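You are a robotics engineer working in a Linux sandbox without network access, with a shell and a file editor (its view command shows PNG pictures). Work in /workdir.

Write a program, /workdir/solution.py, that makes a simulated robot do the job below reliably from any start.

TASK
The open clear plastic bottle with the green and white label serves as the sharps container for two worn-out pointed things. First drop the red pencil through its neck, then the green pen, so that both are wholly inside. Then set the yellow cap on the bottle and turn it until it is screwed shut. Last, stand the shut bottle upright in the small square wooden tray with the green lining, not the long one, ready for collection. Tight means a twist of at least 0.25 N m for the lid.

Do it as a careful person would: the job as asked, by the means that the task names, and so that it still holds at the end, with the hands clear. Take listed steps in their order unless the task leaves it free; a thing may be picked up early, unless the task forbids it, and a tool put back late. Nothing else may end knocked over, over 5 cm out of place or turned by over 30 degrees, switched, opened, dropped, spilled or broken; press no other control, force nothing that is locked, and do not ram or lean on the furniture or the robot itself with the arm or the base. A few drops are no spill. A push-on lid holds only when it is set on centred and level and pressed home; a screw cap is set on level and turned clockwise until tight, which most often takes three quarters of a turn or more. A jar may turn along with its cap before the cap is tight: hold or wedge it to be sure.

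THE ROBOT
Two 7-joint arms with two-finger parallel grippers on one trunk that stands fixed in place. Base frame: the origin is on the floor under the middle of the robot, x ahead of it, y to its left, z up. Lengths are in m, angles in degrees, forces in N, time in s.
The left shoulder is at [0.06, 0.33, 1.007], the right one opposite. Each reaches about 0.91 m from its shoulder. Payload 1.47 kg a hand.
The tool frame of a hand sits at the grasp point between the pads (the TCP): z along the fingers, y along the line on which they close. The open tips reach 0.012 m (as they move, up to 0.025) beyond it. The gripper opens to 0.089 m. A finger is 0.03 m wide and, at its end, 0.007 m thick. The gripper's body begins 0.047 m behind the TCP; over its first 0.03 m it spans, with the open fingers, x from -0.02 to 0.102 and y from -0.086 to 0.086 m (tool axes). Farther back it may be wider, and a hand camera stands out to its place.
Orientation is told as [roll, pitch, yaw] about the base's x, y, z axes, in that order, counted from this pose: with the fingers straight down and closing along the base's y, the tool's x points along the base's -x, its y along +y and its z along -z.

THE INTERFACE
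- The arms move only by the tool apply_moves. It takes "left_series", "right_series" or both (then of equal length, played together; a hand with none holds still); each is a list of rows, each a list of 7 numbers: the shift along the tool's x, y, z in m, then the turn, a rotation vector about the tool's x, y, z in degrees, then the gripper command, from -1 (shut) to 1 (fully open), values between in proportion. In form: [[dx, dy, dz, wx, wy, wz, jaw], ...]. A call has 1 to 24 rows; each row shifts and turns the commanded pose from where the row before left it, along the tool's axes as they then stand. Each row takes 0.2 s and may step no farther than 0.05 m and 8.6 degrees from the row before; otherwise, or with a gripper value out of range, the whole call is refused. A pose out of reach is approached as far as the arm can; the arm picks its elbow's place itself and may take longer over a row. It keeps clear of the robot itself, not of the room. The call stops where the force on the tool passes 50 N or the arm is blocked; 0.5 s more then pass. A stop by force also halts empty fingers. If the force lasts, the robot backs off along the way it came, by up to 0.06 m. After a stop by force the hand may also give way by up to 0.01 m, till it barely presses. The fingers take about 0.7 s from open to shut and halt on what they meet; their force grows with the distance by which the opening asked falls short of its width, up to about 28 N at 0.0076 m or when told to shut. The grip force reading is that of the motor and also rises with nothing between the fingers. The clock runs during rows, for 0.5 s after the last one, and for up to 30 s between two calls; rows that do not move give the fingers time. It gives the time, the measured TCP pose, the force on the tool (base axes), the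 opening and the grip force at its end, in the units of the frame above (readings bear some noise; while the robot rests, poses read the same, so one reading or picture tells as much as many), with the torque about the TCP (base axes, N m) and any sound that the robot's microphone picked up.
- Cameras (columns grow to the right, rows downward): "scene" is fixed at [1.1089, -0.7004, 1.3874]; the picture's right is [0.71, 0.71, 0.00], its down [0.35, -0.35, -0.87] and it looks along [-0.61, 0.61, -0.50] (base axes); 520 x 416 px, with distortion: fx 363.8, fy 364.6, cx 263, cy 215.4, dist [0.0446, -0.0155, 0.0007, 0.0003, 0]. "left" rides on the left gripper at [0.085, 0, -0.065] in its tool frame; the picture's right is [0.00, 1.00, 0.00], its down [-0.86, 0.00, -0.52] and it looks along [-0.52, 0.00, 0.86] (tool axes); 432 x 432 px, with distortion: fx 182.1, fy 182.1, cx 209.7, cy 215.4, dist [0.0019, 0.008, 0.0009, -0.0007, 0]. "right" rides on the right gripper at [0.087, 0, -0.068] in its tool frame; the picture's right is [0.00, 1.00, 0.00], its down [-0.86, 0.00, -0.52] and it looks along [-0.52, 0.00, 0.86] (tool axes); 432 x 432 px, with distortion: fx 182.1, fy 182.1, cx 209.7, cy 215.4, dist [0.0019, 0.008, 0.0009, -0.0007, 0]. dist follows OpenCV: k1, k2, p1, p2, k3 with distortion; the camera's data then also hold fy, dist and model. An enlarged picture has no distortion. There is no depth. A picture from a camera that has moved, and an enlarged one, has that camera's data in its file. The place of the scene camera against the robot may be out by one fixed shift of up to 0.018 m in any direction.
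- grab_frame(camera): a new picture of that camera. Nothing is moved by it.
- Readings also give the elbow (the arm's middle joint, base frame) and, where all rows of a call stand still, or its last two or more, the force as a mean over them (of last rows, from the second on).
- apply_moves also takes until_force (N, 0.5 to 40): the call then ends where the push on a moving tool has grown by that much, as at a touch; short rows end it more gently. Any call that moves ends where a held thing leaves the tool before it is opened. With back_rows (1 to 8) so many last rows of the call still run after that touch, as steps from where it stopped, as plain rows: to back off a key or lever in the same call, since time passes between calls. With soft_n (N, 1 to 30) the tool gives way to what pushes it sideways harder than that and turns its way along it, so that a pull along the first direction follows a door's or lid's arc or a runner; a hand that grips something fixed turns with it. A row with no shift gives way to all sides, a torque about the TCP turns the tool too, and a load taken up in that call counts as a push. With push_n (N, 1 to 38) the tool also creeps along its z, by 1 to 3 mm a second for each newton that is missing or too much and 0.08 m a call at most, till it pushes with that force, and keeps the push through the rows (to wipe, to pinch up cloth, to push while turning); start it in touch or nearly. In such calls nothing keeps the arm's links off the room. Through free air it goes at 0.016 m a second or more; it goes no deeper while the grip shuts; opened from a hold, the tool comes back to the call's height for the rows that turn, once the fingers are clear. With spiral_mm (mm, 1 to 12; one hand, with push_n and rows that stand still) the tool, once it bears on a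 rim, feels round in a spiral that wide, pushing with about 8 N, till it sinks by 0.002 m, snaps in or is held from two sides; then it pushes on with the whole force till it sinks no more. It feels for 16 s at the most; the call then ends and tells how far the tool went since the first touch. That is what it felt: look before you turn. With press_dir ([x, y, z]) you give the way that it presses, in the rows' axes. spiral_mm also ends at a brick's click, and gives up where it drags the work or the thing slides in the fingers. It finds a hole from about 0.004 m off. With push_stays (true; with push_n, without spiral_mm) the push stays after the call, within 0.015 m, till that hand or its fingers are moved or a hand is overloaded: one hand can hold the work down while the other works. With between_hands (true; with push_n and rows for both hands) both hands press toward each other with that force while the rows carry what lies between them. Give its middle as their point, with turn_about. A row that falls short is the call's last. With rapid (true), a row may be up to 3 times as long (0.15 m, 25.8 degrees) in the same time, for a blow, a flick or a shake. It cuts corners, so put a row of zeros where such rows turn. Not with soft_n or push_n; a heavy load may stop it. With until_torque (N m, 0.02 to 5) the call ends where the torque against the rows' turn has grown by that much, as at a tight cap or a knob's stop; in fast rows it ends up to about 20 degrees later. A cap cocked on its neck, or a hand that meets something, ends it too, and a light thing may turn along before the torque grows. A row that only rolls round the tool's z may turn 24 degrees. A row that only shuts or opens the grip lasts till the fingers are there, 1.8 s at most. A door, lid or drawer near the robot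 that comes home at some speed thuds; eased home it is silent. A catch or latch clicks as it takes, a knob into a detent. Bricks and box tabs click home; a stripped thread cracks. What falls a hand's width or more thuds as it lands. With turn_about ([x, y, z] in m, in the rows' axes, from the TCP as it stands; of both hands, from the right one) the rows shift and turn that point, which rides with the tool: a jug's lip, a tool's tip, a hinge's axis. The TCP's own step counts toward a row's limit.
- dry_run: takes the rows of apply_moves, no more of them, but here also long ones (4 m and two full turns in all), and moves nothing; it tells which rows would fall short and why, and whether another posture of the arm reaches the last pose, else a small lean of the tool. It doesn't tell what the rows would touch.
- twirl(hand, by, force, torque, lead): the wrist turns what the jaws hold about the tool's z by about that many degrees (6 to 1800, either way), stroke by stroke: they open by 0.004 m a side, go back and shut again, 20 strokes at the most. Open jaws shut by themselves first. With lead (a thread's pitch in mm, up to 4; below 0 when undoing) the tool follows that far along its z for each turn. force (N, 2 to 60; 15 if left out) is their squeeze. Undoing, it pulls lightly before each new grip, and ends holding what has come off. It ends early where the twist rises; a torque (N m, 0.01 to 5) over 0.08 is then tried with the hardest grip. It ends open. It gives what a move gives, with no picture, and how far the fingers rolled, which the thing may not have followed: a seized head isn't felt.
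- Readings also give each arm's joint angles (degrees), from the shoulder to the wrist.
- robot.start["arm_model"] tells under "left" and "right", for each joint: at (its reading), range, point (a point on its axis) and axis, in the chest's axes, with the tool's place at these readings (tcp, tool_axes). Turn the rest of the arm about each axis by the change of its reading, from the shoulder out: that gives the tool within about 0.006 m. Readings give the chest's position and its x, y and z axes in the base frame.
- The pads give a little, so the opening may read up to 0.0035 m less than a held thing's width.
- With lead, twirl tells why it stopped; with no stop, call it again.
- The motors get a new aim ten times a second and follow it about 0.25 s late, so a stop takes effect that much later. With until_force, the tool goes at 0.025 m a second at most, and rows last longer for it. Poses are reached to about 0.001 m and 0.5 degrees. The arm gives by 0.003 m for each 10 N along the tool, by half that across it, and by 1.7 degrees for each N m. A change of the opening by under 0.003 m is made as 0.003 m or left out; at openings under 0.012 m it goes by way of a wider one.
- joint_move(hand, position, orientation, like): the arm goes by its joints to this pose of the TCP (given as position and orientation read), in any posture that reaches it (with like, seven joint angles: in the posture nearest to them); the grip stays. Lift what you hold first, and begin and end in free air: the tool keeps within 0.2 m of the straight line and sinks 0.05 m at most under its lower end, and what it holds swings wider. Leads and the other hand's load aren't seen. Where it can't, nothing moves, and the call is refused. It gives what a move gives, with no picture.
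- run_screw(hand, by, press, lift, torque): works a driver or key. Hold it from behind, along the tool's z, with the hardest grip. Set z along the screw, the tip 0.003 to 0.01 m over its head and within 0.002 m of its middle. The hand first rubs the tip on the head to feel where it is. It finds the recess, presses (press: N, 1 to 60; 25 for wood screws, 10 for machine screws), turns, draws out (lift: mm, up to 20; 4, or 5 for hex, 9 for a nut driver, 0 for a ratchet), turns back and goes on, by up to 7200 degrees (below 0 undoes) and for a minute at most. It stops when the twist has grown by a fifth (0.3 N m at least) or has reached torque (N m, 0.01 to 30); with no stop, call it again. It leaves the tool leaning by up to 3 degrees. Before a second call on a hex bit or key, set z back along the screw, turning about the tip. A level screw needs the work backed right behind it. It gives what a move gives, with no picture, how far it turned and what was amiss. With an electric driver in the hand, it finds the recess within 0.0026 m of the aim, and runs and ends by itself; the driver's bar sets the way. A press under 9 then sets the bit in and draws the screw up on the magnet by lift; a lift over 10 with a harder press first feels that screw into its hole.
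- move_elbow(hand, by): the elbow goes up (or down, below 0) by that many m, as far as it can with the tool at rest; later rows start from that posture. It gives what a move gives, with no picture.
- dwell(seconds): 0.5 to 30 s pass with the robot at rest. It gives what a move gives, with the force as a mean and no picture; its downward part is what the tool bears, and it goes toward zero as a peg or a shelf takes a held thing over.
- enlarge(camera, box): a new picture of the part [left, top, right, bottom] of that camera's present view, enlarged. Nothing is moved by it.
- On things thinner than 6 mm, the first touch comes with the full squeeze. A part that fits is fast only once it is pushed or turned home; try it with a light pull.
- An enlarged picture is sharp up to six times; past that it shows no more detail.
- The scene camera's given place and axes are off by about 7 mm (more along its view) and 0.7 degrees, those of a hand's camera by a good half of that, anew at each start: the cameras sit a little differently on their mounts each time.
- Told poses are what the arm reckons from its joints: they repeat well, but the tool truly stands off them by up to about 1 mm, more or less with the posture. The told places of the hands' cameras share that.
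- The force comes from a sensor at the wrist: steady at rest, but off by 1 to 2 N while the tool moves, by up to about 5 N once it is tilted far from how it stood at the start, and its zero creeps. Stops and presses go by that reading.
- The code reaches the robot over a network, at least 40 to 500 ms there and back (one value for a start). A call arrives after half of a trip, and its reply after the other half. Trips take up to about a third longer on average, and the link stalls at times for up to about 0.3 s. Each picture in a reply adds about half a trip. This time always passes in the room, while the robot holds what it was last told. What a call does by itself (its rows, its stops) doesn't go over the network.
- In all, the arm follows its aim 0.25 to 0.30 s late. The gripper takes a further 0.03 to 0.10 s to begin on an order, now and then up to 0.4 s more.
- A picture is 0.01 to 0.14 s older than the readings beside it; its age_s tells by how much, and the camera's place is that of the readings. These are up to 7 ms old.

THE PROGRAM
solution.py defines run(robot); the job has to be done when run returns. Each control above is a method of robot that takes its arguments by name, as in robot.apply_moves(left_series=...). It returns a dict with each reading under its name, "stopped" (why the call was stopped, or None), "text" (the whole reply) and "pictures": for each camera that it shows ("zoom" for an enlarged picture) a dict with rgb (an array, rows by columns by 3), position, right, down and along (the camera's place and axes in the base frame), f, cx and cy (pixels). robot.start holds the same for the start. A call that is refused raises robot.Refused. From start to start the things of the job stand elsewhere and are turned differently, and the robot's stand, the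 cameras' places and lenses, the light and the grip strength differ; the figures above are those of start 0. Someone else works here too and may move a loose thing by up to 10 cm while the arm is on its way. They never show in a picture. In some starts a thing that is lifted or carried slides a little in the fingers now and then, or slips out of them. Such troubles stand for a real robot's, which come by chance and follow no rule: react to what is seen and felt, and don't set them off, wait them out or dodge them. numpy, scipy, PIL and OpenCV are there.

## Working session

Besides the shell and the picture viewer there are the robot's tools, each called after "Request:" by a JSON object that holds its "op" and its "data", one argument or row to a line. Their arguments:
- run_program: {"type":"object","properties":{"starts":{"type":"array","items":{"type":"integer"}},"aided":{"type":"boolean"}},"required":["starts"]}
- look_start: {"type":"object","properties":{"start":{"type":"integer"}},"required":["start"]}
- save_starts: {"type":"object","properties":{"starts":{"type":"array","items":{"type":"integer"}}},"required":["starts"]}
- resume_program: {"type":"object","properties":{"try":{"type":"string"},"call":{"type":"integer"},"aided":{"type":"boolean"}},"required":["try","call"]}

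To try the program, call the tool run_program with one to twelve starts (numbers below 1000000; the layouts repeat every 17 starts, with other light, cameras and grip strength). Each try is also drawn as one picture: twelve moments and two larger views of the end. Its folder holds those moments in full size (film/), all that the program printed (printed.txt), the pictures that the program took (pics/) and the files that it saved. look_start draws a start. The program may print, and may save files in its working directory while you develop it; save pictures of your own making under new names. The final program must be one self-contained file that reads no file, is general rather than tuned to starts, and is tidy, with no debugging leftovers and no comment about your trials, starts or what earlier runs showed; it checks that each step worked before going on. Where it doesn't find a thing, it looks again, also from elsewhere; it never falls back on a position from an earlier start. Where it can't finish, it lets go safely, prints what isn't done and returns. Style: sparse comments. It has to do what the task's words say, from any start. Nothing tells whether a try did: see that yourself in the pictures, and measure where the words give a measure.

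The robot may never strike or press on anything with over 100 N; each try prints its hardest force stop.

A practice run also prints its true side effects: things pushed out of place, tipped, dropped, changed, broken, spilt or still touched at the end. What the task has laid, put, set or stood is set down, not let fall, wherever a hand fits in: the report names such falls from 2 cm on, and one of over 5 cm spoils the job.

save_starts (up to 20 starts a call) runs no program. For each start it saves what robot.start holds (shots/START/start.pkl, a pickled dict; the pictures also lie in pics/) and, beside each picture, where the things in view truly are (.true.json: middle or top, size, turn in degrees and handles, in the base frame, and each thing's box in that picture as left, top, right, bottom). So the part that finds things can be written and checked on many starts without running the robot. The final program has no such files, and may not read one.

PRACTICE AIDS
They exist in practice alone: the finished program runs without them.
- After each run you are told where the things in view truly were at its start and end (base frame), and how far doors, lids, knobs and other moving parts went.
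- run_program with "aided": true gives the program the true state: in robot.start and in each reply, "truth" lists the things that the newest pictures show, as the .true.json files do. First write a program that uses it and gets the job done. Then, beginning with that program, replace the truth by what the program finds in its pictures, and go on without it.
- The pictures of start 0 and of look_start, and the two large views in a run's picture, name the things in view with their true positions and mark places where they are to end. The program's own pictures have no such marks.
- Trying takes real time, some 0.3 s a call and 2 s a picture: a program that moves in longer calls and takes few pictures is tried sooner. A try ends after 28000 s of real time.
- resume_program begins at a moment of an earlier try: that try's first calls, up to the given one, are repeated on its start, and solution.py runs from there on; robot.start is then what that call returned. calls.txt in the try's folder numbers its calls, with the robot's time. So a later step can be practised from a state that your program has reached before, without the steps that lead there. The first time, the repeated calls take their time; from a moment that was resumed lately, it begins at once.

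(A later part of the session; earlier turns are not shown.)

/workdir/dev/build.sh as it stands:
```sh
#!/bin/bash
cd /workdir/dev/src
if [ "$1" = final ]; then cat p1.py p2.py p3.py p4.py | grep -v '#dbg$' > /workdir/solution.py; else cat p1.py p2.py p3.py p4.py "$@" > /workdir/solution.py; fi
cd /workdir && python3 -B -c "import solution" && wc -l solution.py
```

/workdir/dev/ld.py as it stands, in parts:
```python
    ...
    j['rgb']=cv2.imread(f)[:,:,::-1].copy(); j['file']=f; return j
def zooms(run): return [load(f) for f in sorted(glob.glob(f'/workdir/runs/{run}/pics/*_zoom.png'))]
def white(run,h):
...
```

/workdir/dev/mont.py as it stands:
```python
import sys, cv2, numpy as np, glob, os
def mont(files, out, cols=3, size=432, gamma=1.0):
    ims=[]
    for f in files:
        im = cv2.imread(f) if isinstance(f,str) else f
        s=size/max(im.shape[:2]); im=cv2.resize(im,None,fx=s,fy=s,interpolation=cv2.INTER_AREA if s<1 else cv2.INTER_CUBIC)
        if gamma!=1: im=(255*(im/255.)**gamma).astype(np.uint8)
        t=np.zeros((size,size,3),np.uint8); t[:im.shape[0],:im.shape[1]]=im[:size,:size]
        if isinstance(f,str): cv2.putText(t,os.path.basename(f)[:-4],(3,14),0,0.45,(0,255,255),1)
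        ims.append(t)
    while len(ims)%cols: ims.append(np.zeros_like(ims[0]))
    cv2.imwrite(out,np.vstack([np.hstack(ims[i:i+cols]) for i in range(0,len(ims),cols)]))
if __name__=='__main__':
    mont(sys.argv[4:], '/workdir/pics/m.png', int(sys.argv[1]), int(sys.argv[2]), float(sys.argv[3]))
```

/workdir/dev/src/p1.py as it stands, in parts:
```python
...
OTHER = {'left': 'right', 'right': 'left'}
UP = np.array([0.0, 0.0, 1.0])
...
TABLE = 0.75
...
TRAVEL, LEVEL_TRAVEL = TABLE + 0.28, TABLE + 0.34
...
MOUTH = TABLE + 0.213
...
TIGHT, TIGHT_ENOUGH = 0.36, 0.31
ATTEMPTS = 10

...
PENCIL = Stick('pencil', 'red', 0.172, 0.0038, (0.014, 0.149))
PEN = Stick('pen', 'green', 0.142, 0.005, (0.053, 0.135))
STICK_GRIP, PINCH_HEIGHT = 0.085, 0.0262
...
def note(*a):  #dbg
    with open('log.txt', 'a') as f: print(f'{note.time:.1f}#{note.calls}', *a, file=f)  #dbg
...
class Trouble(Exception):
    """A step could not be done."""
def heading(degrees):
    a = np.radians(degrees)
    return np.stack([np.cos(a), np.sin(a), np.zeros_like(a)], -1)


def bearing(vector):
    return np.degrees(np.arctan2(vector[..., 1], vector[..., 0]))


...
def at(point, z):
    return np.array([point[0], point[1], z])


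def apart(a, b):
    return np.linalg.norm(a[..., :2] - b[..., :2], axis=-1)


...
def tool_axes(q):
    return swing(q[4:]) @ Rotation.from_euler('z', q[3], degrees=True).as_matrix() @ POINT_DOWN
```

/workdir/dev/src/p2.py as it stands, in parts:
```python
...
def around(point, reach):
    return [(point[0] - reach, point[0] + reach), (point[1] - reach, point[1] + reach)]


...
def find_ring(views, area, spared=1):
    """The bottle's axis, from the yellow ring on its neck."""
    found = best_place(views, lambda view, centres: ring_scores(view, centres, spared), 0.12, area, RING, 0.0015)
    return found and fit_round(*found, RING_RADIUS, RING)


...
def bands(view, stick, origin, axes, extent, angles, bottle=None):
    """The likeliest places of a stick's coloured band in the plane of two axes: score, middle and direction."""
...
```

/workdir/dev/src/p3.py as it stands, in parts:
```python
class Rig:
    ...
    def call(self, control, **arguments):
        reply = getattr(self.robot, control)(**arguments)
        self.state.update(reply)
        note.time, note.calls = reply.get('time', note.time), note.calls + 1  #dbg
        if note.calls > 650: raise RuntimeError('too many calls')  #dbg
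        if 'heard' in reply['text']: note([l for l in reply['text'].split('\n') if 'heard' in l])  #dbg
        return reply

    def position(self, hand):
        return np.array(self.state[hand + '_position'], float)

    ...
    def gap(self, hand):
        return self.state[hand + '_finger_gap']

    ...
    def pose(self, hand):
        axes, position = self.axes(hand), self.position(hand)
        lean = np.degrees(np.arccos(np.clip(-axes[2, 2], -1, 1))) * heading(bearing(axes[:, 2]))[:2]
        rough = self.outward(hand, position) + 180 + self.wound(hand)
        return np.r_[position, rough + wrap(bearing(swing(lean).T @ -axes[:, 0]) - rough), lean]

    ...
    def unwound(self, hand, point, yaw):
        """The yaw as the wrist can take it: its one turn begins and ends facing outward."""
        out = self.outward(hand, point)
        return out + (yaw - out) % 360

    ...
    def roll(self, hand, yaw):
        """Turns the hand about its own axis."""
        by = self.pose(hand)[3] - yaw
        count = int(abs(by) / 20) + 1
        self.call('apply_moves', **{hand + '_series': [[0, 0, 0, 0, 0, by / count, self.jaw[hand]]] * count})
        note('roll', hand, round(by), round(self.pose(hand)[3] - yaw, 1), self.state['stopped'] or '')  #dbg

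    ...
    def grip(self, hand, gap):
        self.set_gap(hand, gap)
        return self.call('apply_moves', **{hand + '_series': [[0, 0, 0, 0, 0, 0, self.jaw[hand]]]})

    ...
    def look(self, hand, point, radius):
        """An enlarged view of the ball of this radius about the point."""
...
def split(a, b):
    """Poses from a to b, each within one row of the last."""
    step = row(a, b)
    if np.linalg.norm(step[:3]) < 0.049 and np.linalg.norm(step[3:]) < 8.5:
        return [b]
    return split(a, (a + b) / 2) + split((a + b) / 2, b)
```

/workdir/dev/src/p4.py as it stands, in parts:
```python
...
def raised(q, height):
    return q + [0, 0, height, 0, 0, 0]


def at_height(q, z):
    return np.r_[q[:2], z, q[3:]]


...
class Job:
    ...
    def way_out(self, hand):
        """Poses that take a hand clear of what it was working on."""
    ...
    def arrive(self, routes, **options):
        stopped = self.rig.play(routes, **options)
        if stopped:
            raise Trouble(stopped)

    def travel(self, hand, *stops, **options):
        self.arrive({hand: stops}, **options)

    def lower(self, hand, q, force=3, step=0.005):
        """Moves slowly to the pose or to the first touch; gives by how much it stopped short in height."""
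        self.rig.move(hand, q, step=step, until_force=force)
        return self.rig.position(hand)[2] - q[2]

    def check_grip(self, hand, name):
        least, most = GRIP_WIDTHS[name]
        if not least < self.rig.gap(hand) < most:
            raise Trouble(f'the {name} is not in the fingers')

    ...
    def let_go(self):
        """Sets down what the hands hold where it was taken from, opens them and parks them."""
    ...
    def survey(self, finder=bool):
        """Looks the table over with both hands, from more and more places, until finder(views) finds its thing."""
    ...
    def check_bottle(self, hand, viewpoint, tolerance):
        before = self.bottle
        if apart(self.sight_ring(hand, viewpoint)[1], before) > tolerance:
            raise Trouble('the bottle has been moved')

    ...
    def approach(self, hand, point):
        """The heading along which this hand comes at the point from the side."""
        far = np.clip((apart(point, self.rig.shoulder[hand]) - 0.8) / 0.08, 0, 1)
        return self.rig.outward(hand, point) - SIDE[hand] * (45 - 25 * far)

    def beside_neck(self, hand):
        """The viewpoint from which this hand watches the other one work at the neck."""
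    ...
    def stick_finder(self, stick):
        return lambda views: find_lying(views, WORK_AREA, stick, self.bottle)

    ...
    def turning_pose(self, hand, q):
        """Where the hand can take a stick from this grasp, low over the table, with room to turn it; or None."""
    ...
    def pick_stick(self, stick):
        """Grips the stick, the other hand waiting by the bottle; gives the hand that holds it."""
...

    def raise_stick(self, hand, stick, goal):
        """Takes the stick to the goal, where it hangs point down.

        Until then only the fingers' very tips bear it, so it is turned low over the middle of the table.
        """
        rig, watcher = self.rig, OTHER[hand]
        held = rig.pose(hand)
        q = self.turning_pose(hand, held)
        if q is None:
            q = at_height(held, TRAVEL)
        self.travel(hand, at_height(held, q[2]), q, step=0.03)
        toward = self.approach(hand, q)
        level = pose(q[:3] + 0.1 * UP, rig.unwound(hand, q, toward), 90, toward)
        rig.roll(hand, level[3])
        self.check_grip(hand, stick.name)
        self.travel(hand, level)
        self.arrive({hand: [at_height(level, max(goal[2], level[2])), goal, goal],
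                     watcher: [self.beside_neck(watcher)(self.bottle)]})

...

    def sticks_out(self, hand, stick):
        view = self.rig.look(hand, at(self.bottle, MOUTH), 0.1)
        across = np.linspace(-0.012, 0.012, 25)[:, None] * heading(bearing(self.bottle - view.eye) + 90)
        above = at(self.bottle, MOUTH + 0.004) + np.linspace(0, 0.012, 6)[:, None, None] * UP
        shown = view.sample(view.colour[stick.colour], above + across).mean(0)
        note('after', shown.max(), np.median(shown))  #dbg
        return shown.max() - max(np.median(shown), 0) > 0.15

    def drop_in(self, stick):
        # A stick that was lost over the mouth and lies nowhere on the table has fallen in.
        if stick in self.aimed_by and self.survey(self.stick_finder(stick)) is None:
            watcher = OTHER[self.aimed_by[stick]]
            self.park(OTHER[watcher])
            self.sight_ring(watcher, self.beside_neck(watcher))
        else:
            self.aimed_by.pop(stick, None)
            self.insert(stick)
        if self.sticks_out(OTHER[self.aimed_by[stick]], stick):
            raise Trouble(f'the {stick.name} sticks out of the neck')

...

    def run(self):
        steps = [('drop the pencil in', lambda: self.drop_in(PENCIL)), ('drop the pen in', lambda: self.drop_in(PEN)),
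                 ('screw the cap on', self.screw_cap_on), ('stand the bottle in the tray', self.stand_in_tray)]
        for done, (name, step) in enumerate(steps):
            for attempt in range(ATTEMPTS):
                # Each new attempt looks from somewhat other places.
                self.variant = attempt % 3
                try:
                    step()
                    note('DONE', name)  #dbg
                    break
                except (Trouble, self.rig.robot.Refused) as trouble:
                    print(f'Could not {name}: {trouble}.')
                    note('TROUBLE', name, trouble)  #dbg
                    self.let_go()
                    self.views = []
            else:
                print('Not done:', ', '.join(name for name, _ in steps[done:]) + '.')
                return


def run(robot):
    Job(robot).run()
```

```bash
cd /workdir; cat > dev/ev.py <<'E'
import sys,re
# events round each grip: took ... until DONE/TROUBLE
for run in sys.argv[1:]:
    print('==',run); on=False
    for l in open(f'/workdir/runs/{run}/log.txt'):
        l=re.sub(r'\s+',' ',l.strip())
        if ' took ' in l: on=True; buf=[]
        if on:
            if ' move ' in l:
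                m=re.match(r'(\S+) move (\w+) \[(.*?)\] rows (\d+) miss \[(.*?)\] j \[.*?\] ?(.*)',l)
                q=[float(v) for v in m[3].split(',')]; d=[float(v) for v in m[5].split(',')]
                p=[q[i]+d[i]/(1000 if i<3 else 1) for i in range(6)]
                buf.append(f'{m[1]} {m[2][0]} at ({p[0]:.3f},{p[1]:.3f},{p[2]:.3f}) lean {(p[4]**2+p[5]**2)**.5:.0f} rows {m[4]} {m[6][:60]}')
            else: buf.append(l[:130])
            if 'TROUBLE' in l: print('\n'.join(buf)); print(); on=False
            if 'DONE' in l or 'set down' in l: on=False
E
python3 dev/ev.py 014_start53 014_start55 014_start51 014_start24 014_start28
```

```text
== 014_start53
48.6#31 took pencil 0.0067 [ 0. 0.0002 0.0007 0.3986 -0.1361 0.0385] [0.0, -0.4, 0.0]
50.2#32 l at (0.589,0.020,0.806) lean 0 rows 4 
52.8#33 roll left -255 -57.4 stopped in row 11 (left hand): the held thing left the tool; the commanded pose is now the measured o
52.8#33 TROUBLE drop the pencil in the pencil is not in the fingers

163.8#95 took pen 0.0118 [-0.0003 -0.0002 -0.0001 0.2149 0.097 0.0244] [0.0, -0.3, 0.2]
165.1#96 r at (0.610,-0.340,0.807) lean 1 rows 3 
168.4#97 roll right 240 -0.1
171.8#98 r at (0.610,-0.340,0.906) lean 90 rows 13 
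174.7#99 r at (0.601,-0.207,1.088) lean 90 rows 11 
174.7#99 l at (0.515,-0.083,1.103) lean 46 rows 11 
174.7#100 TROUBLE drop the pen in the pen was not seen in the fingers

== 014_start55
102.6#54 took pen 0.012 [-0. 0.0005 -0.0001 0.2896 0.3281 -0.1495] [-0.2, -0.1, 0.1]
104.5#55 r at (0.590,-0.160,0.806) lean 0 rows 5 
107.4#56 roll right 217 13.7 stopped in row 11 (right hand): the held thing left the tool; the commanded pose is now the measured 
107.4#56 TROUBLE drop the pen in the pen is not in the fingers

== 014_start51
149.2#86 took neck 0.0273 [ 0.0002 0. -0.0004 0.0594 -0.3144 -0.1463] [-0.3, -0.1, -0.2]
150.8#87 l at (0.510,0.092,0.996) lean 12 rows 7 stopped in row 5 (left hand): the held thing left the tool; 
150.8#87 TROUBLE screw the cap on stopped in row 5 (left hand): the held thing left the tool

== 014_start24
49.8#31 took pencil 0.0072 [-0.0001 0.0003 0.0004 0.1331 -0.1794 -0.1335] [0.0, 0.0, 0.2]
51.6#32 r at (0.610,-0.120,0.807) lean 0 rows 4 stopped in row 4 (right hand): the held thing left the tool;
51.6#32 TROUBLE drop the pencil in stopped in row 4 (right hand): the held thing left the tool

107.4#64 took pencil 0.0072 [-0.0006 -0.0004 0.0002 0.3725 0.0983 0.0182] [0.6, 1.0, 1.7]
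108.9#65 r at (0.610,-0.121,0.805) lean 0 rows 3 
111.9#66 roll right 215 -0.3
115.3#67 r at (0.609,-0.120,0.907) lean 90 rows 13 
118.2#68 ['heard: thud']
118.2#68 r at (0.513,-0.061,1.088) lean 90 rows 11 stopped in row 11 (right hand): the held thing left the tool
118.2#68 l at (0.395,0.038,1.117) lean 46 rows 11 stopped in row 11 (right hand): the held thing left the tool
118.2#68 TROUBLE drop the pencil in stopped in row 11 (right hand): the held thing left the tool

== 014_start28
95.6#61 took pencil 0.0073 [ 0.0002 -0.0002 -0.0003 0.1688 -0.3051 0.1921] [0.1, -0.1, 0.5]
97.7#62 r at (0.630,-0.140,0.806) lean 0 rows 6 stopped in row 6 (right hand): the held thing left the tool;
97.7#62 TROUBLE drop the pencil in stopped in row 6 (right hand): the held thing left the tool

197.1#119 took pen 0.0119 [-0.0002 -0.0004 0.0006 -0.1889 0. 0. ] [-0.2, 0.0, 0.2]
198.6#120 r at (0.621,-0.476,0.806) lean 0 rows 5 stopped in row 5 (right hand): the held thing left the tool;
198.6#120 TROUBLE drop the pen in stopped in row 5 (right hand): the held thing left the tool

249.5#153 took pen 0.0109 [-0.0005 0.0003 0. -0.0381 -0.0977 -0.0215] [-0.1, 0.0, 0.3]
251.0#154 r at (0.614,-0.466,0.807) lean 0 rows 4 stopped in row 4 (right hand): the held thing left the tool;
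251.0#154 TROUBLE drop the pen in stopped in row 4 (right hand): the held thing left the tool

311.7#193 took pen 0.0099 [ 0.0002 -0.0008 0.0004 0.1447 0.3357 -0.1315] [0.0, -0.3, 0.2]
313.4#194 r at (0.610,-0.460,0.807) lean 0 rows 4 
315.3#195 roll right 161 61.3 stopped in row 6 (right hand): the held thing left the tool; the commanded pose is now the measured 
315.3#195 TROUBLE drop the pen in the pen is not in the fingers

364.4#224 took pen 0.0125 [-0.0007 -0.0002 -0.0005 0.026 0.2297 0.3424] [0.0, -0.2, 0.1]
365.7#225 r at (0.590,-0.460,0.806) lean 0 rows 3 
367.4#226 roll right 101 28.6 stopped in row 5 (right hand): the held thing left the tool; the commanded pose is now the measured 
367.4#226 TROUBLE drop the pen in the pen is not in the fingers

424.6#261 took pen 0.0099 [ 0.0001 -0.0004 0.002 0.169 0.1665 0.1492] [0.3, -0.6, 2.6]
426.1#262 r at (0.610,-0.440,0.807) lean 0 rows 3 
428.1#263 roll right 72 -0.5
431.4#264 r at (0.610,-0.438,0.910) lean 90 rows 13 
434.8#265 ['heard: thud']
434.8#265 r at (0.565,-0.221,1.087) lean 83 rows 18 stopped in row 13 (right hand): the held thing left the tool
434.8#265 l at (0.419,0.036,1.120) lean 46 rows 18 stopped in row 13 (right hand): the held thing left the tool
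434.8#265 TROUBLE drop the pen in stopped in row 13 (right hand): the held thing left the tool
```

```bash
cd /workdir && cat > dev/pic.py <<'E'
import sys,glob,subprocess
# pic.py RUN call call ... : montage of the zoom pictures taken at these call numbers
run=sys.argv[1]; calls=[l.split() for l in open(f'/workdir/runs/{run}/calls.txt')]
en=[int(c[0]) for c in calls if c[0].isdigit() and c[-1]=='enlarge']; fs=sorted(glob.glob(f'/workdir/runs/{run}/pics/*_zoom.png'))
sel=[fs[en.index(int(c))] for c in sys.argv[2:]]; print(sel)
subprocess.run(['python3','/workdir/dev/mont.py',str(min(len(sel),3)),'400','0.8']+sel)
E
grep -n -E 'held|inserted' runs/014_start53/log.txt | cut -c1-120; python3 dev/pic.py 014_start53 100; python3 - <<'E'
import glob,re
for f in sorted(glob.glob('/workdir/runs/01[234]*/log.txt')):
    L=[l.split() for l in open(f) if re.search(r'\d held \d',l)]
    print(f[14:25],' '.join(l[2] for l in L))
E
```

```text
29:52.8#33 roll left -255 -57.4 stopped in row 11 (left hand): the held thing left the tool; the commanded pose is now t
60:120.0#71 held 0.8 0.7777777777777778 [ 0.0979 -0.      0.0213] [0.9999 0.     0.0111]
64:125.3#74 held 0.67 0.6296296296296297 [ 0.0983 -0.      0.0215] [ 1.     -0.      0.0079]
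65:125.3#74 inserted 0.0015822305650554647 [ 0.6346 -0.1348  0.9475] [ 0.6359 -0.1345  0.9475] [ 0.635  -0.1351  0.9141]
125:253.3#140 held 0.7 0.7407407407407407 [0.0856 0.     0.0214] [ 1.      0.     -0.0029]
129:258.6#143 held 0.44 0.3148148148148148 [0.0614 0.     0.0246] [ 0.9997 -0.      0.0265]
130:258.6#143 inserted 0.000550577590901935 [ 0.6366 -0.1338  0.9475] [ 0.6371 -0.1337  0.9475] [ 0.6389 -0.1311  0.9377
186:346.7#199 held cap [-0.0016  0.0007  0.0278] 1.0 0.000766594020954228 [-0.0008  0.0003  0.0278]
191:357.9#202 spiral 0.006299999999999972 [-0.0017 -0.0025 -0.0143] stopped in row 3 (left hand): it sank and bears agai
['/workdir/runs/014_start53/pics/122_zoom.png']
012_start24 0.86 0.74 0.65 0.58
012_start28 0.92 0.81 0.7 0.54
012_start29 0.93 0.78 0.67 0.58
012_start35 0.97 0.81 0.75 0.6
013_start42 
013_start43 0.91 0.86 0.79 0.63
013_start44 0.89 0.75 0.7 0.52
013_start46 0.91 0.85 0.69 0.58
013_start47 0.83 0.72 0.69 0.5
013_start48 0.73 0.7 0.58 0.56
013_start49 0.99 0.8 0.81 0.63
013_start50 0.92 0.86 0.71 0.62
013_start51 
013_start54 0.92 0.87 0.6 0.58
013_start55 
014_start24 
014_start28 0.91 0.84 0.78 0.8
014_start42 0.84 0.69 0.66 0.55
014_start51 0.92 0.93 0.61 0.58
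014_start53 0.8 0.67 0.7 0.44
014_start55 0.94 0.83 0.73 0.61
```

View /workdir/pics/m.png

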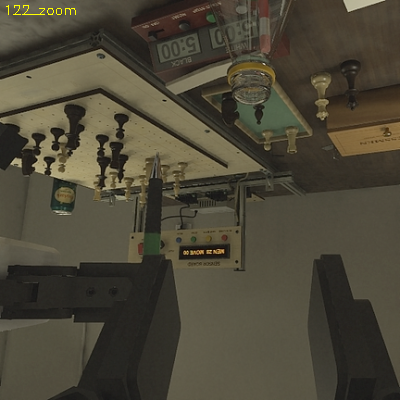

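```bash
cd /workdir && cat > dev/ed.py <<'E'
def sub(path, pairs):
    path='/workdir/dev/src/'+path; s=open(path).read()
    for a,b in pairs:
        assert s.count(a)==1,(path,a,s.count(a))
        s=s.replace(a,b)
    open(path,'w').write(s)
def between(path,a,b,new):
    path='/workdir/dev/src/'+path; s=open(path).read(); i=s.index(a); j=s.index(b,i) if b else len(s)
    open(path,'w').write(s[:i]+new+s[j:])
E
python3 - <<'E'
import sys; sys.path.insert(0,'/workdir/dev')
from ed import *
between('p4.py',"    def raise_stick(","    def sticks_out(",'''    def level_stick(self, hand, stick):
        """Turns the held stick point down, low over the middle of the table, where a fall does least harm."""
        rig = self.rig
        held = rig.pose(hand)
        q = self.turning_pose(hand, held)
        if q is None:
            q = at_height(held, TRAVEL)
        self.travel(hand, at_height(held, q[2]), q, step=0.03)
        toward = self.approach(hand, q)
        level = pose(q[:3] + 0.1 * UP, rig.unwound(hand, q, toward), 90, toward)
        rig.roll(hand, level[3])
        self.check_grip(hand, stick.name)
        self.travel(hand, level)

    def sight_stick(self, hand, stick, tip, way):
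        """The other hand's sight of the neck and of the held stick: its tip and direction in the tool's frame."""
        rig = self.rig
        self.check_grip(hand, stick.name)
        origin, axes = rig.position(hand), rig.axes(hand)
        centre = origin + axes @ (tip - sum(stick.band) / 2 * way)
        view = rig.look(OTHER[hand], 0.6 * centre + 0.4 * self.bottle, 0.125)
        plane = np.array([axes @ way, axes @ np.cross(way, [0, 1, 0])])
        for found in bands(view, stick, centre, plane, [(-0.15, 0.15), (-0.05, 0.05)], range(-30, 31, 2)):
            middle, way = axes.T @ (found[1] - origin), axes.T @ found[2]
            pinched = middle - middle[0] / way[0] * way
            note('held', round(float(found[0]), 2), view.share, middle + sum(stick.band) / 2 * way, way, pinched)  #dbg
            if 0 < pinched[2] < 0.03:
                # Where the finger hides part of the band, the stick may seem higher than it can be.
                length = max(middle[0] / way[0] + sum(stick.band) / 2, STICK_GRIP)
                return find_ring([view], around(self.bottle, 0.01)), pinched + length * way, way
        raise Trouble(f'the {stick.name} was not seen in the fingers')

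    def insert(self, stick):
        """Feeds the stick into the neck, watched by the other hand, and lets it go."""
        rig = self.rig
        hand = self.pick_stick(stick)
        watcher = OTHER[hand]
        tip, way = np.array([STICK_GRIP, 0, PINCH_HEIGHT - stick.radius]), np.array([1.0, 0, 0])

        def over_mouth(height, back=0.0):
            toward = self.approach(hand, self.bottle)
            q = pose(self.bottle, rig.unwound(hand, self.bottle, toward), 90 - bearing(way[::2]), toward)
            q[:3] = at(self.bottle, MOUTH + height) - back * heading(toward) - tool_axes(q) @ tip
            return q

        self.level_stick(hand, stick)
        waiting = at_height(over_mouth(0, 0.11), TABLE + 0.156)
        self.arrive({hand: [at_height(waiting, rig.position(hand)[2]), waiting, waiting],
                     watcher: 2 * [self.beside_neck(watcher)(self.bottle)]})
        ring, tip, way = self.sight_stick(hand, stick, tip, way)
        note('ring', ring, self.bottle)  #dbg
        if ring is None or apart(ring, self.bottle) > 0.005:
            self.check_bottle(watcher, self.beside_neck(watcher), 0.02)
        self.aimed_by[stick] = hand
        self.travel(hand, over_mouth(0.028, 0.045), over_mouth(0.026), over_mouth(0.008), over_mouth(0.008), step=0.048)
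        short = self.lower(hand, over_mouth(-0.05), 2.5)
        ring, tip, way = self.sight_stick(hand, stick, tip, way)
        point, along = rig.position(hand) + rig.axes(hand) @ tip, rig.axes(hand) @ way
        through = point + along * (MOUTH - point[2]) / along[2]
        note('inserted', short, ring, self.bottle, point, through)  #dbg
        if short > 0.03 or apart(through, self.bottle if ring is None else ring) > 0.011:
            raise Trouble(f'the {stick.name} did not enter the neck')
        del self.taken_from[hand]
        rig.grip(hand, 0.04)
        self.travel(hand, *self.way_out(hand), raised(rig.pose(hand), 0.1))

''')
between('p4.py',"    def run(self):","def run(robot)",'''    def persist(self, name, step):
        """Tries a step till it is done, with more patience for things that slip than for other troubles."""
        slips = others = 0
        while slips < MOST_SLIPS and others < MOST_TROUBLES:
            # After a trouble the looks are taken from somewhat other places.
            self.variant = others % 3
            try:
                step()
                note('DONE', name)  #dbg
                return True
            except (Trouble, self.rig.robot.Refused) as trouble:
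                print(f'Could not {name}: {trouble}.')
                note('TROUBLE', name, trouble)  #dbg
            slipped = any(self.rig.gap(hand) < 0.003 for hand in self.taken_from)
            slips, others = slips + slipped, others + (not slipped)
            self.let_go()
            self.views = []
        return False

    def run(self):
        steps = [('drop the pencil in', lambda: self.drop_in(PENCIL)), ('drop the pen in', lambda: self.drop_in(PEN)),
                 ('screw the cap on', self.screw_cap_on), ('stand the bottle in the tray', self.stand_in_tray)]
        for done, (name, step) in enumerate(steps):
            if not self.persist(name, step):
                print('Not done:', ', '.join(name for name, _ in steps[done:]) + '.')
                return


''')
sub('p1.py',[("ATTEMPTS = 10","MOST_SLIPS, MOST_TROUBLES = 16, 6")])
sub('p3.py',[("note.calls > 650","note.calls > 800")])
E
sed -n '/def let_go/,/# Finding/p;/def way_out/,/def park/p' dev/src/p4.py
```

```text
    def way_out(self, hand):
        """Poses that take a hand clear of what it was working on."""
        q, stops = self.rig.pose(hand), []
        level = np.hypot(*q[4:]) > 60
        if level and q[2] < MOUTH and apart(q, self.bottle) < 0.11:
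            q = np.r_[q[:3] - (0.12 - apart(q, self.bottle)) * heading(bearing(q[4:])), q[3:]]
            stops.append(q)
        clear = LEVEL_TRAVEL if level else TRAVEL
        return stops + [at_height(q, clear)] if q[2] < clear - 0.005 else stops

    def park(self, hand):
    def let_go(self):
        """Sets down what the hands hold where it was taken from, opens them and parks them."""
        rig = self.rig
        while self.taken_from:
            hand, q = self.taken_from.popitem()
            if rig.gap(hand) > 0.003:
                if apart(rig.position(hand), q) > 0.01:
                    lifted = raised(q, 0.035)
                    if q[2] > RING:
                        rig.move(hand, at_height(rig.pose(hand), lifted[2]), lifted, step=0.025)
                    else:
                        rig.move(hand, *self.way_out(hand), at_height(q, LEVEL_TRAVEL), lifted)
                self.lower(hand, raised(q, -0.002))
        for hand in sorted(HANDS, key=lambda h: -rig.position(h)[2]):
            rig.grip(hand, min(rig.gap(hand) + 0.03, FULL_GAP))
            self.park(hand)

    # Finding things
```

```bash
cd /workdir && python3 - <<'E'
import sys; sys.path.insert(0,'/workdir/dev')
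from ed import *
sub('p4.py',[("""        # A stick that was lost over the mouth and lies nowhere on the table has fallen in.
        if stick in self.aimed_by and self.survey(self.stick_finder(stick)) is None:
""","""        if stick in self.aimed_by and self.survey(self.stick_finder(stick)) is None:
            print(f'The {stick.name} left the fingers at the mouth and is not on the table; it is taken to be inside.')
""")])
E
dev/build.sh
```

```text
1181 solution.py
```

Request:
{"op": "run_program", "data": {
  "starts": [24,56,57,58,59,62,64,65]
}}

```text
start 24: the program ran to its end; ended at 464 s after 242 calls; force stops 0; side effects: pen on the floor; picture: runs/015_start24/film.png
truly, at the start (base frame, m): pencil middle [0.65, -0.119, 0.754], turned 100.0 degrees; water bottle middle [0.524, 0.022, 0.856], turned -62.0 degrees; pen middle [0.573, -0.432, 0.755], turned -51.0 degrees; weighing tray top [0.581, 0.299, 0.755], turned 8.0 degrees
truly, at the end (base frame, m): pencil middle [0.522, 0.028, 0.84], turned -43.0 degrees; water bottle middle [0.524, 0.022, 0.856], turned -62.0 degrees; pen middle [0.085, -0.257, 0.005], turned -165.0 degrees; weighing tray top [0.581, 0.299, 0.755], turned 8.0 degrees; weighing tray middle [0.581, 0.299, 0.758], turned 8.0 degrees
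truly, parts that move: clock rocker turns from -6 (shut) to 6 (open) degrees: -6 at the start, -6 to -6 on the way, -6 at the end; clock start button slides from 0 (shut) to 3 (open) mm: -0 at the start, -0 to -0 on the way, -0 at the end; clock minutes button slides from 0 (shut) to 3 (open) mm: -0 at the start, -0 to -0 on the way, -0 at the end; clock reset button slides from 0 (shut) to 3 (open) mm: -0 at the start, -0 to -0 on the way, -0 at the end; clock power switch slides from 0 (shut) to 14 (open) mm: 14 at the start, 14 to 14 on the way, 14 at the end; battery lid turns from 0 (shut) to 88 (open) degrees: -0 at the start, -0 to -0 on the way, -0 at the end; battery lid catch slides from 0 (shut) to 9 (open) mm: 0 at the start, 0 to 0 on the way, 0 at the end
Could not drop the pen in: stopped in row 4 (right hand): the held thing left the tool.
Could not drop the pen in: stopped in row 11 (right hand): the held thing left the tool.
Could not drop the pen in: the pen was not found.
Could not drop the pen in: the pen was not found.
Could not drop the pen in: the pen was not found.
Could not drop the pen in: the pen was not found.
Could not drop the pen in: the pen was not found.
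Could not drop the pen in: the pen was not found.
Not done: drop the pen in, screw the cap on, stand the bottle in the tray.

start 56: the program ran to its end; ended at 546 s after 390 calls; force stops 0; side effects: none; picture: runs/015_start56/film.png
truly, at the start (base frame, m): pencil middle [0.564, -0.176, 0.754], turned 108.0 degrees; water bottle middle [0.636, -0.034, 0.856], turned 36.0 degrees; pen middle [0.595, -0.5, 0.755], turned -135.0 degrees; weighing tray top [0.583, 0.226, 0.755], turned 31.0 degrees
truly, at the end (base frame, m): pencil middle [0.581, 0.228, 0.845], turned -81.0 degrees; water bottle middle [0.585, 0.224, 0.861], turned 33.0 degrees; pen middle [0.59, 0.23, 0.826], turned -68.0 degrees; weighing tray top [0.583, 0.226, 0.755], turned 31.0 degrees; lid middle [0.585, 0.224, 0.965], turned 13.0 degrees
truly, parts that move: clock rocker turns from -6 (shut) to 6 (open) degrees: -6 at the start, -6 to -6 on the way, -6 at the end; clock power switch slides from 0 (shut) to 14 (open) mm: 14 at the start, 14 to 14 on the way, 14 at the end; clock minutes button slides from 0 (shut) to 3 (open) mm: -0 at the start, -0 to -0 on the way, -0 at the end; clock start button slides from 0 (shut) to 3 (open) mm: -0 at the start, -0 to -0 on the way, -0 at the end; clock reset button slides from 0 (shut) to 3 (open) mm: -0 at the start, -0 to -0 on the way, -0 at the end; battery lid turns from 0 (shut) to 88 (open) degrees: -0 at the start, -0 to -0 on the way, -0 at the end; battery lid catch slides from 0 (shut) to 9 (open) mm: 0 at the start, 0 to 0 on the way, 0 at the end; ink pad lid turns from 0 (shut) to 130 (open) degrees: -0 at the start, -0 to -0 on the way, -0 at the end
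Could not drop the pencil in: stopped in row 6 (right hand): the held thing left the tool.
Could not drop the pen in: stopped in row 13 (right hand): the held thing left the tool.
Could not stand the bottle in the tray: the tray has been moved.
Could not stand the bottle in the tray: the bottle did not come down at the height of its place.
Could not stand the bottle in the tray: the tray was no longer where it had been seen.
Could not stand the bottle in the tray: the tray was no longer where it had been seen.
Could not stand the bottle in the tray: the tray was no longer where it had been seen.
Could not stand the bottle in the tray: the tray was no longer where it had been seen.
Not done: stand the bottle in the tray.

start 57: the program ran to its end; ended at 380 s after 282 calls; force stops 0; side effects: water tipped; picture: runs/015_start57/film.png
truly, at the start (base frame, m): pencil middle [0.586, -0.14, 0.754], turned 79.0 degrees; water bottle middle [0.624, 0.058, 0.856], turned -41.0 degrees; pen middle [0.712, -0.195, 0.755], turned -86.0 degrees; weighing tray top [0.785, 0.108, 0.755], turned -79.0 degrees
truly, at the end (base frame, m): pencil middle [0.335, 0.171, 0.013], turned -63.0 degrees; water bottle middle [0.328, 0.186, 0.031], turned -151.0 degrees; pen middle [0.347, 0.164, 0.01], turned -60.0 degrees; weighing tray top [0.785, 0.108, 0.755], turned -79.0 degrees
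truly, parts that move: clock minutes button slides from 0 (shut) to 3 (open) mm: -0 at the start, -0 to -0 on the way, -0 at the end; clock start button slides from 0 (shut) to 3 (open) mm: -0 at the start, -0 to -0 on the way, -0 at the end; clock rocker turns from -6 (shut) to 6 (open) degrees: -6 at the start, -6 to -6 on the way, -6 at the end; clock reset button slides from 0 (shut) to 3 (open) mm: -0 at the start, -0 to -0 on the way, -0 at the end; clock power switch slides from 0 (shut) to 14 (open) mm: 14 at the start, 14 to 14 on the way, 14 at the end; battery lid turns from 0 (shut) to 88 (open) degrees: -0 at the start, -0 to -0 on the way, -0 at the end; battery lid catch slides from 0 (shut) to 9 (open) mm: 0 at the start, 0 to 0 on the way, 0 at the end; ink pad lid turns from 0 (shut) to 130 (open) degrees: -0 at the start, -0 to -0 on the way, -0 at the end
Could not screw the cap on: the bottle was no longer where it had been seen.
Could not screw the cap on: the bottle was no longer where it had been seen.
Could not screw the cap on: the bottle was no longer where it had been seen.
Could not screw the cap on: the bottle was no longer where it had been seen.
Could not screw the cap on: the bottle was no longer where it had been seen.
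Could not screw the cap on: the bottle was no longer where it had been seen.
Not done: screw the cap on, stand the bottle in the tray.

start 58: the program ran to its end; ended at 549 s after 317 calls; force stops 0; side effects: none; picture: runs/015_start58/film.png
truly, at the start (base frame, m): pencil middle [0.65, -0.119, 0.754], turned 100.0 degrees; water bottle middle [0.524, 0.022, 0.856], turned -62.0 degrees; pen middle [0.573, -0.432, 0.755], turned -51.0 degrees; weighing tray top [0.581, 0.299, 0.755], turned 8.0 degrees
truly, at the end (base frame, m): pencil middle [0.585, 0.306, 0.845], turned -66.0 degrees; water bottle middle [0.581, 0.3, 0.861], turned -62.0 degrees; pen middle [0.577, 0.297, 0.827], turned 96.0 degrees; weighing tray top [0.581, 0.299, 0.755], turned 8.0 degrees; lid middle [0.581, 0.3, 0.965], turned 18.0 degrees; weighing tray middle [0.581, 0.299, 0.758], turned 8.0 degrees
truly, parts that move: clock rocker turns from -6 (shut) to 6 (open) degrees: -6 at the start, -6 to -6 on the way, -6 at the end; clock start button slides from 0 (shut) to 3 (open) mm: -0 at the start, -0 to -0 on the way, -0 at the end; clock minutes button slides from 0 (shut) to 3 (open) mm: -0 at the start, -0 to -0 on the way, -0 at the end; clock reset button slides from 0 (shut) to 3 (open) mm: -0 at the start, -0 to -0 on the way, -0 at the end; clock power switch slides from 0 (shut) to 14 (open) mm: 14 at the start, 14 to 14 on the way, 14 at the end; battery lid turns from 0 (shut) to 88 (open) degrees: -0 at the start, -0 to -0 on the way, -0 at the end; battery lid catch slides from 0 (shut) to 9 (open) mm: 0 at the start, 0 to 0 on the way, 0 at the end; ink pad lid turns from 0 (shut) to 130 (open) degrees: -0 at the start, -0 to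 -0 on the way, -0 at the end
Could not drop the pen in: the pen is not in the fingers.
Could not drop the pen in: the pen is not in the fingers.
Could not stand the bottle in the tray: the tray has been moved.
Could not stand the bottle in the tray: the tray was no longer where it had been seen.
Could not stand the bottle in the tray: the tray was no longer where it had been seen.
Could not stand the bottle in the tray: the tray was no longer where it had been seen.
Could not stand the bottle in the tray: the tray was no longer where it had been seen.
Could not stand the bottle in the tray: the tray was no longer where it had been seen.
Not done: stand the bottle in the tray.

start 59: the program ran to its end; ended at 310 s after 158 calls; force stops 0; side effects: none; picture: runs/015_start59/film.png
truly, at the start (base frame, m): pencil middle [0.534, -0.012, 0.754], turned 57.0 degrees; water bottle middle [0.68, -0.008, 0.856], turned -171.0 degrees; pen middle [0.581, -0.126, 0.755], turned -173.0 degrees; weighing tray top [0.572, 0.337, 0.755], turned 30.0 degrees
truly, at the end (base frame, m): pencil middle [0.575, 0.337, 0.845], turned 145.0 degrees; water bottle middle [0.569, 0.338, 0.861], turned -172.0 degrees; pen middle [0.567, 0.346, 0.828], turned -126.0 degrees; weighing tray top [0.572, 0.337, 0.755], turned 30.0 degrees; lid middle [0.569, 0.338, 0.965], turned 8.0 degrees; weighing tray middle [0.572, 0.337, 0.758], turned 30.0 degrees
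truly, parts that move: clock rocker turns from -6 (shut) to 6 (open) degrees: -6 at the start, -6 to -6 on the way, -6 at the end; clock reset button slides from 0 (shut) to 3 (open) mm: -0 at the start, -0 to -0 on the way, -0 at the end; clock power switch slides from 0 (shut) to 14 (open) mm: 14 at the start, 14 to 14 on the way, 14 at the end; clock start button slides from 0 (shut) to 3 (open) mm: -0 at the start, -0 to -0 on the way, -0 at the end; clock minutes button slides from 0 (shut) to 3 (open) mm: -0 at the start, -0 to -0 on the way, -0 at the end; battery lid turns from 0 (shut) to 88 (open) degrees: -0 at the start, -0 to -0 on the way, -0 at the end; battery lid catch slides from 0 (shut) to 9 (open) mm: 0 at the start, 0 to 0 on the way, 0 at the end

start 62: the program ran to its end; ended at 256 s after 160 calls; force stops 0; side effects: none; picture: runs/015_start62/film.png
truly, at the start (base frame, m): pencil middle [0.634, -0.031, 0.754], turned 91.0 degrees; water bottle middle [0.563, -0.049, 0.856], turned 59.0 degrees; pen middle [0.658, -0.509, 0.755], turned 14.0 degrees; weighing tray top [0.639, 0.199, 0.755], turned 94.0 degrees
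truly, at the end (base frame, m): pencil middle [0.644, 0.203, 0.845], turned -76.0 degrees; water bottle middle [0.641, 0.197, 0.861], turned 59.0 degrees; pen middle [0.634, 0.202, 0.828], turned -70.0 degrees; weighing tray top [0.639, 0.199, 0.755], turned 94.0 degrees; lid middle [0.641, 0.197, 0.965], turned 10.0 degrees
truly, parts that move: clock rocker turns from -6 (shut) to 6 (open) degrees: -6 at the start, -6 to -6 on the way, -6 at the end; clock minutes button slides from 0 (shut) to 3 (open) mm: -0 at the start, -0 to -0 on the way, -0 at the end; clock start button slides from 0 (shut) to 3 (open) mm: -0 at the start, -0 to -0 on the way, -0 at the end; clock reset button slides from 0 (shut) to 3 (open) mm: -0 at the start, -0 to -0 on the way, -0 at the end; clock power switch slides from 0 (shut) to 14 (open) mm: 14 at the start, 14 to 14 on the way, 14 at the end; battery lid turns from 0 (shut) to 88 (open) degrees: -0 at the start, -0 to -0 on the way, -0 at the end; battery lid catch slides from 0 (shut) to 9 (open) mm: 0 at the start, 0 to 0 on the way, 0 at the end; ink pad lid turns from 0 (shut) to 130 (open) degrees: -0 at the start, -0 to -0 on the way, -0 at the end

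start 64: the program ran to its end; ended at 338 s after 161 calls; force stops 0; side effects: none; picture: runs/015_start64/film.png
truly, at the start (base frame, m): pencil middle [0.514, -0.29, 0.754], turned -77.0 degrees; water bottle middle [0.613, -0.138, 0.856], turned -178.0 degrees; pen middle [0.659, -0.353, 0.755], turned -37.0 degrees; weighing tray top [0.595, 0.368, 0.755], turned 167.0 degrees
truly, at the end (base frame, m): pencil middle [0.591, 0.367, 0.845], turned 51.0 degrees; water bottle middle [0.596, 0.368, 0.861], turned -179.0 degrees; pen middle [0.599, 0.375, 0.828], turned -65.0 degrees; weighing tray top [0.595, 0.368, 0.755], turned 167.0 degrees; lid middle [0.596, 0.368, 0.965], turned 9.0 degrees; weighing tray middle [0.595, 0.368, 0.758], turned 167.0 degrees
truly, parts that move: clock rocker turns from -6 (shut) to 6 (open) degrees: -6 at the start, -6 to -6 on the way, -6 at the end; clock minutes button slides from 0 (shut) to 3 (open) mm: -0 at the start, -0 to -0 on the way, -0 at the end; clock start button slides from 0 (shut) to 3 (open) mm: -0 at the start, -0 to -0 on the way, -0 at the end; clock reset button slides from 0 (shut) to 3 (open) mm: -0 at the start, -0 to -0 on the way, -0 at the end; battery lid turns from 0 (shut) to 88 (open) degrees: -0 at the start, -0 to -0 on the way, -0 at the end; battery lid catch slides from 0 (shut) to 9 (open) mm: 0 at the start, 0 to 0 on the way, 0 at the end; clock power switch slides from 0 (shut) to 14 (open) mm: 14 at the start, 14 to 14 on the way, 14 at the end; ink pad lid turns from 0 (shut) to 130 (open) degrees: -0 at the start, -0 to -0 on the way, -0 at the end

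start 65: the program ran to its end; ended at 301 s after 185 calls; force stops 0; side effects: none; picture: runs/015_start65/film.png
truly, at the start (base frame, m): pencil middle [0.553, -0.075, 0.754], turned -108.0 degrees; water bottle middle [0.732, 0.171, 0.856], turned 127.0 degrees; pen middle [0.623, -0.323, 0.755], turned -102.0 degrees; weighing tray top [0.651, 0.315, 0.755], turned 118.0 degrees
truly, at the end (base frame, m): pencil middle [0.649, 0.318, 0.845], turned -16.0 degrees; water bottle middle [0.653, 0.315, 0.861], turned 126.0 degrees; pen middle [0.66, 0.314, 0.825], turned 82.0 degrees; weighing tray top [0.651, 0.315, 0.755], turned 118.0 degrees; lid middle [0.653, 0.315, 0.965], turned 10.0 degrees
truly, parts that move: clock rocker turns from -6 (shut) to 6 (open) degrees: -6 at the start, -6 to -6 on the way, -6 at the end; clock reset button slides from 0 (shut) to 3 (open) mm: -0 at the start, -0 to -0 on the way, -0 at the end; clock power switch slides from 0 (shut) to 14 (open) mm: 14 at the start, 14 to 14 on the way, 14 at the end; clock start button slides from 0 (shut) to 3 (open) mm: -0 at the start, -0 to -0 on the way, -0 at the end; clock minutes button slides from 0 (shut) to 3 (open) mm: -0 at the start, -0 to -0 on the way, -0 at the end; ink pad lid turns from 0 (shut) to 130 (open) degrees: -0 at the start, -0 to -0 on the way, -0 at the end; battery lid turns from 0 (shut) to 88 (open) degrees: -0 at the start, -0 to -0 on the way, -0 at the end; battery lid catch slides from 0 (shut) to 9 (open) mm: 0 at the start, 0 to 0 on the way, 0 at the end
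Could not drop the pencil in: the pencil was no longer where it had been seen.
```

```bash
cd /workdir; ls; ls dev dev/src; ls -d tries/* 2>/dev/null | tail -20; cat dev/lg.py; cat dev/build.sh
```

```text
dev
pics
runs
shots
solution.py
start0
dev:
build.sh
c1.py
c2.py
e1.py
e2.py
e3.py
e4.py
e5.py
e6.py
ed.py
ev.py
k1.py
k2.py
kin.py
lay.py
ld.py
lg.py
lib0.py
mont.py
p3_v2.py
p4_v1.py
p4_v2.py
pic.py
src
t1.py
t2.py
t3.py
t4.py
t5.py
t6.py
t7.py
t8.py
t9.py
x1.py

dev/src:
p1.py
p2.py
p3.py
p4.py
x_slide.py
import sys,re
f=sys.argv[1]; a=float(sys.argv[2]) if len(sys.argv)>2 else 0; b=float(sys.argv[3]) if len(sys.argv)>3 else 1e9; allm=len(sys.argv)>4
for l in open(f'/workdir/runs/{f}/log.txt'):
    t=float(l.split('#')[0])
    if not a<=t<=b: continue
    if ' move ' in l and not allm and l.strip().endswith(']'): continue
    print(re.sub(r'\s+',' ',l.replace('array','').replace('np.float32','').replace('np.float64',''))[:230])
#!/bin/bash
cd /workdir/dev/src
if [ "$1" = final ]; then cat p1.py p2.py p3.py p4.py | grep -v '#dbg$' > /workdir/solution.py; else cat p1.py p2.py p3.py p4.py "$@" > /workdir/solution.py; fi
cd /workdir && python3 -B -c "import solution" && wc -l solution.py
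```

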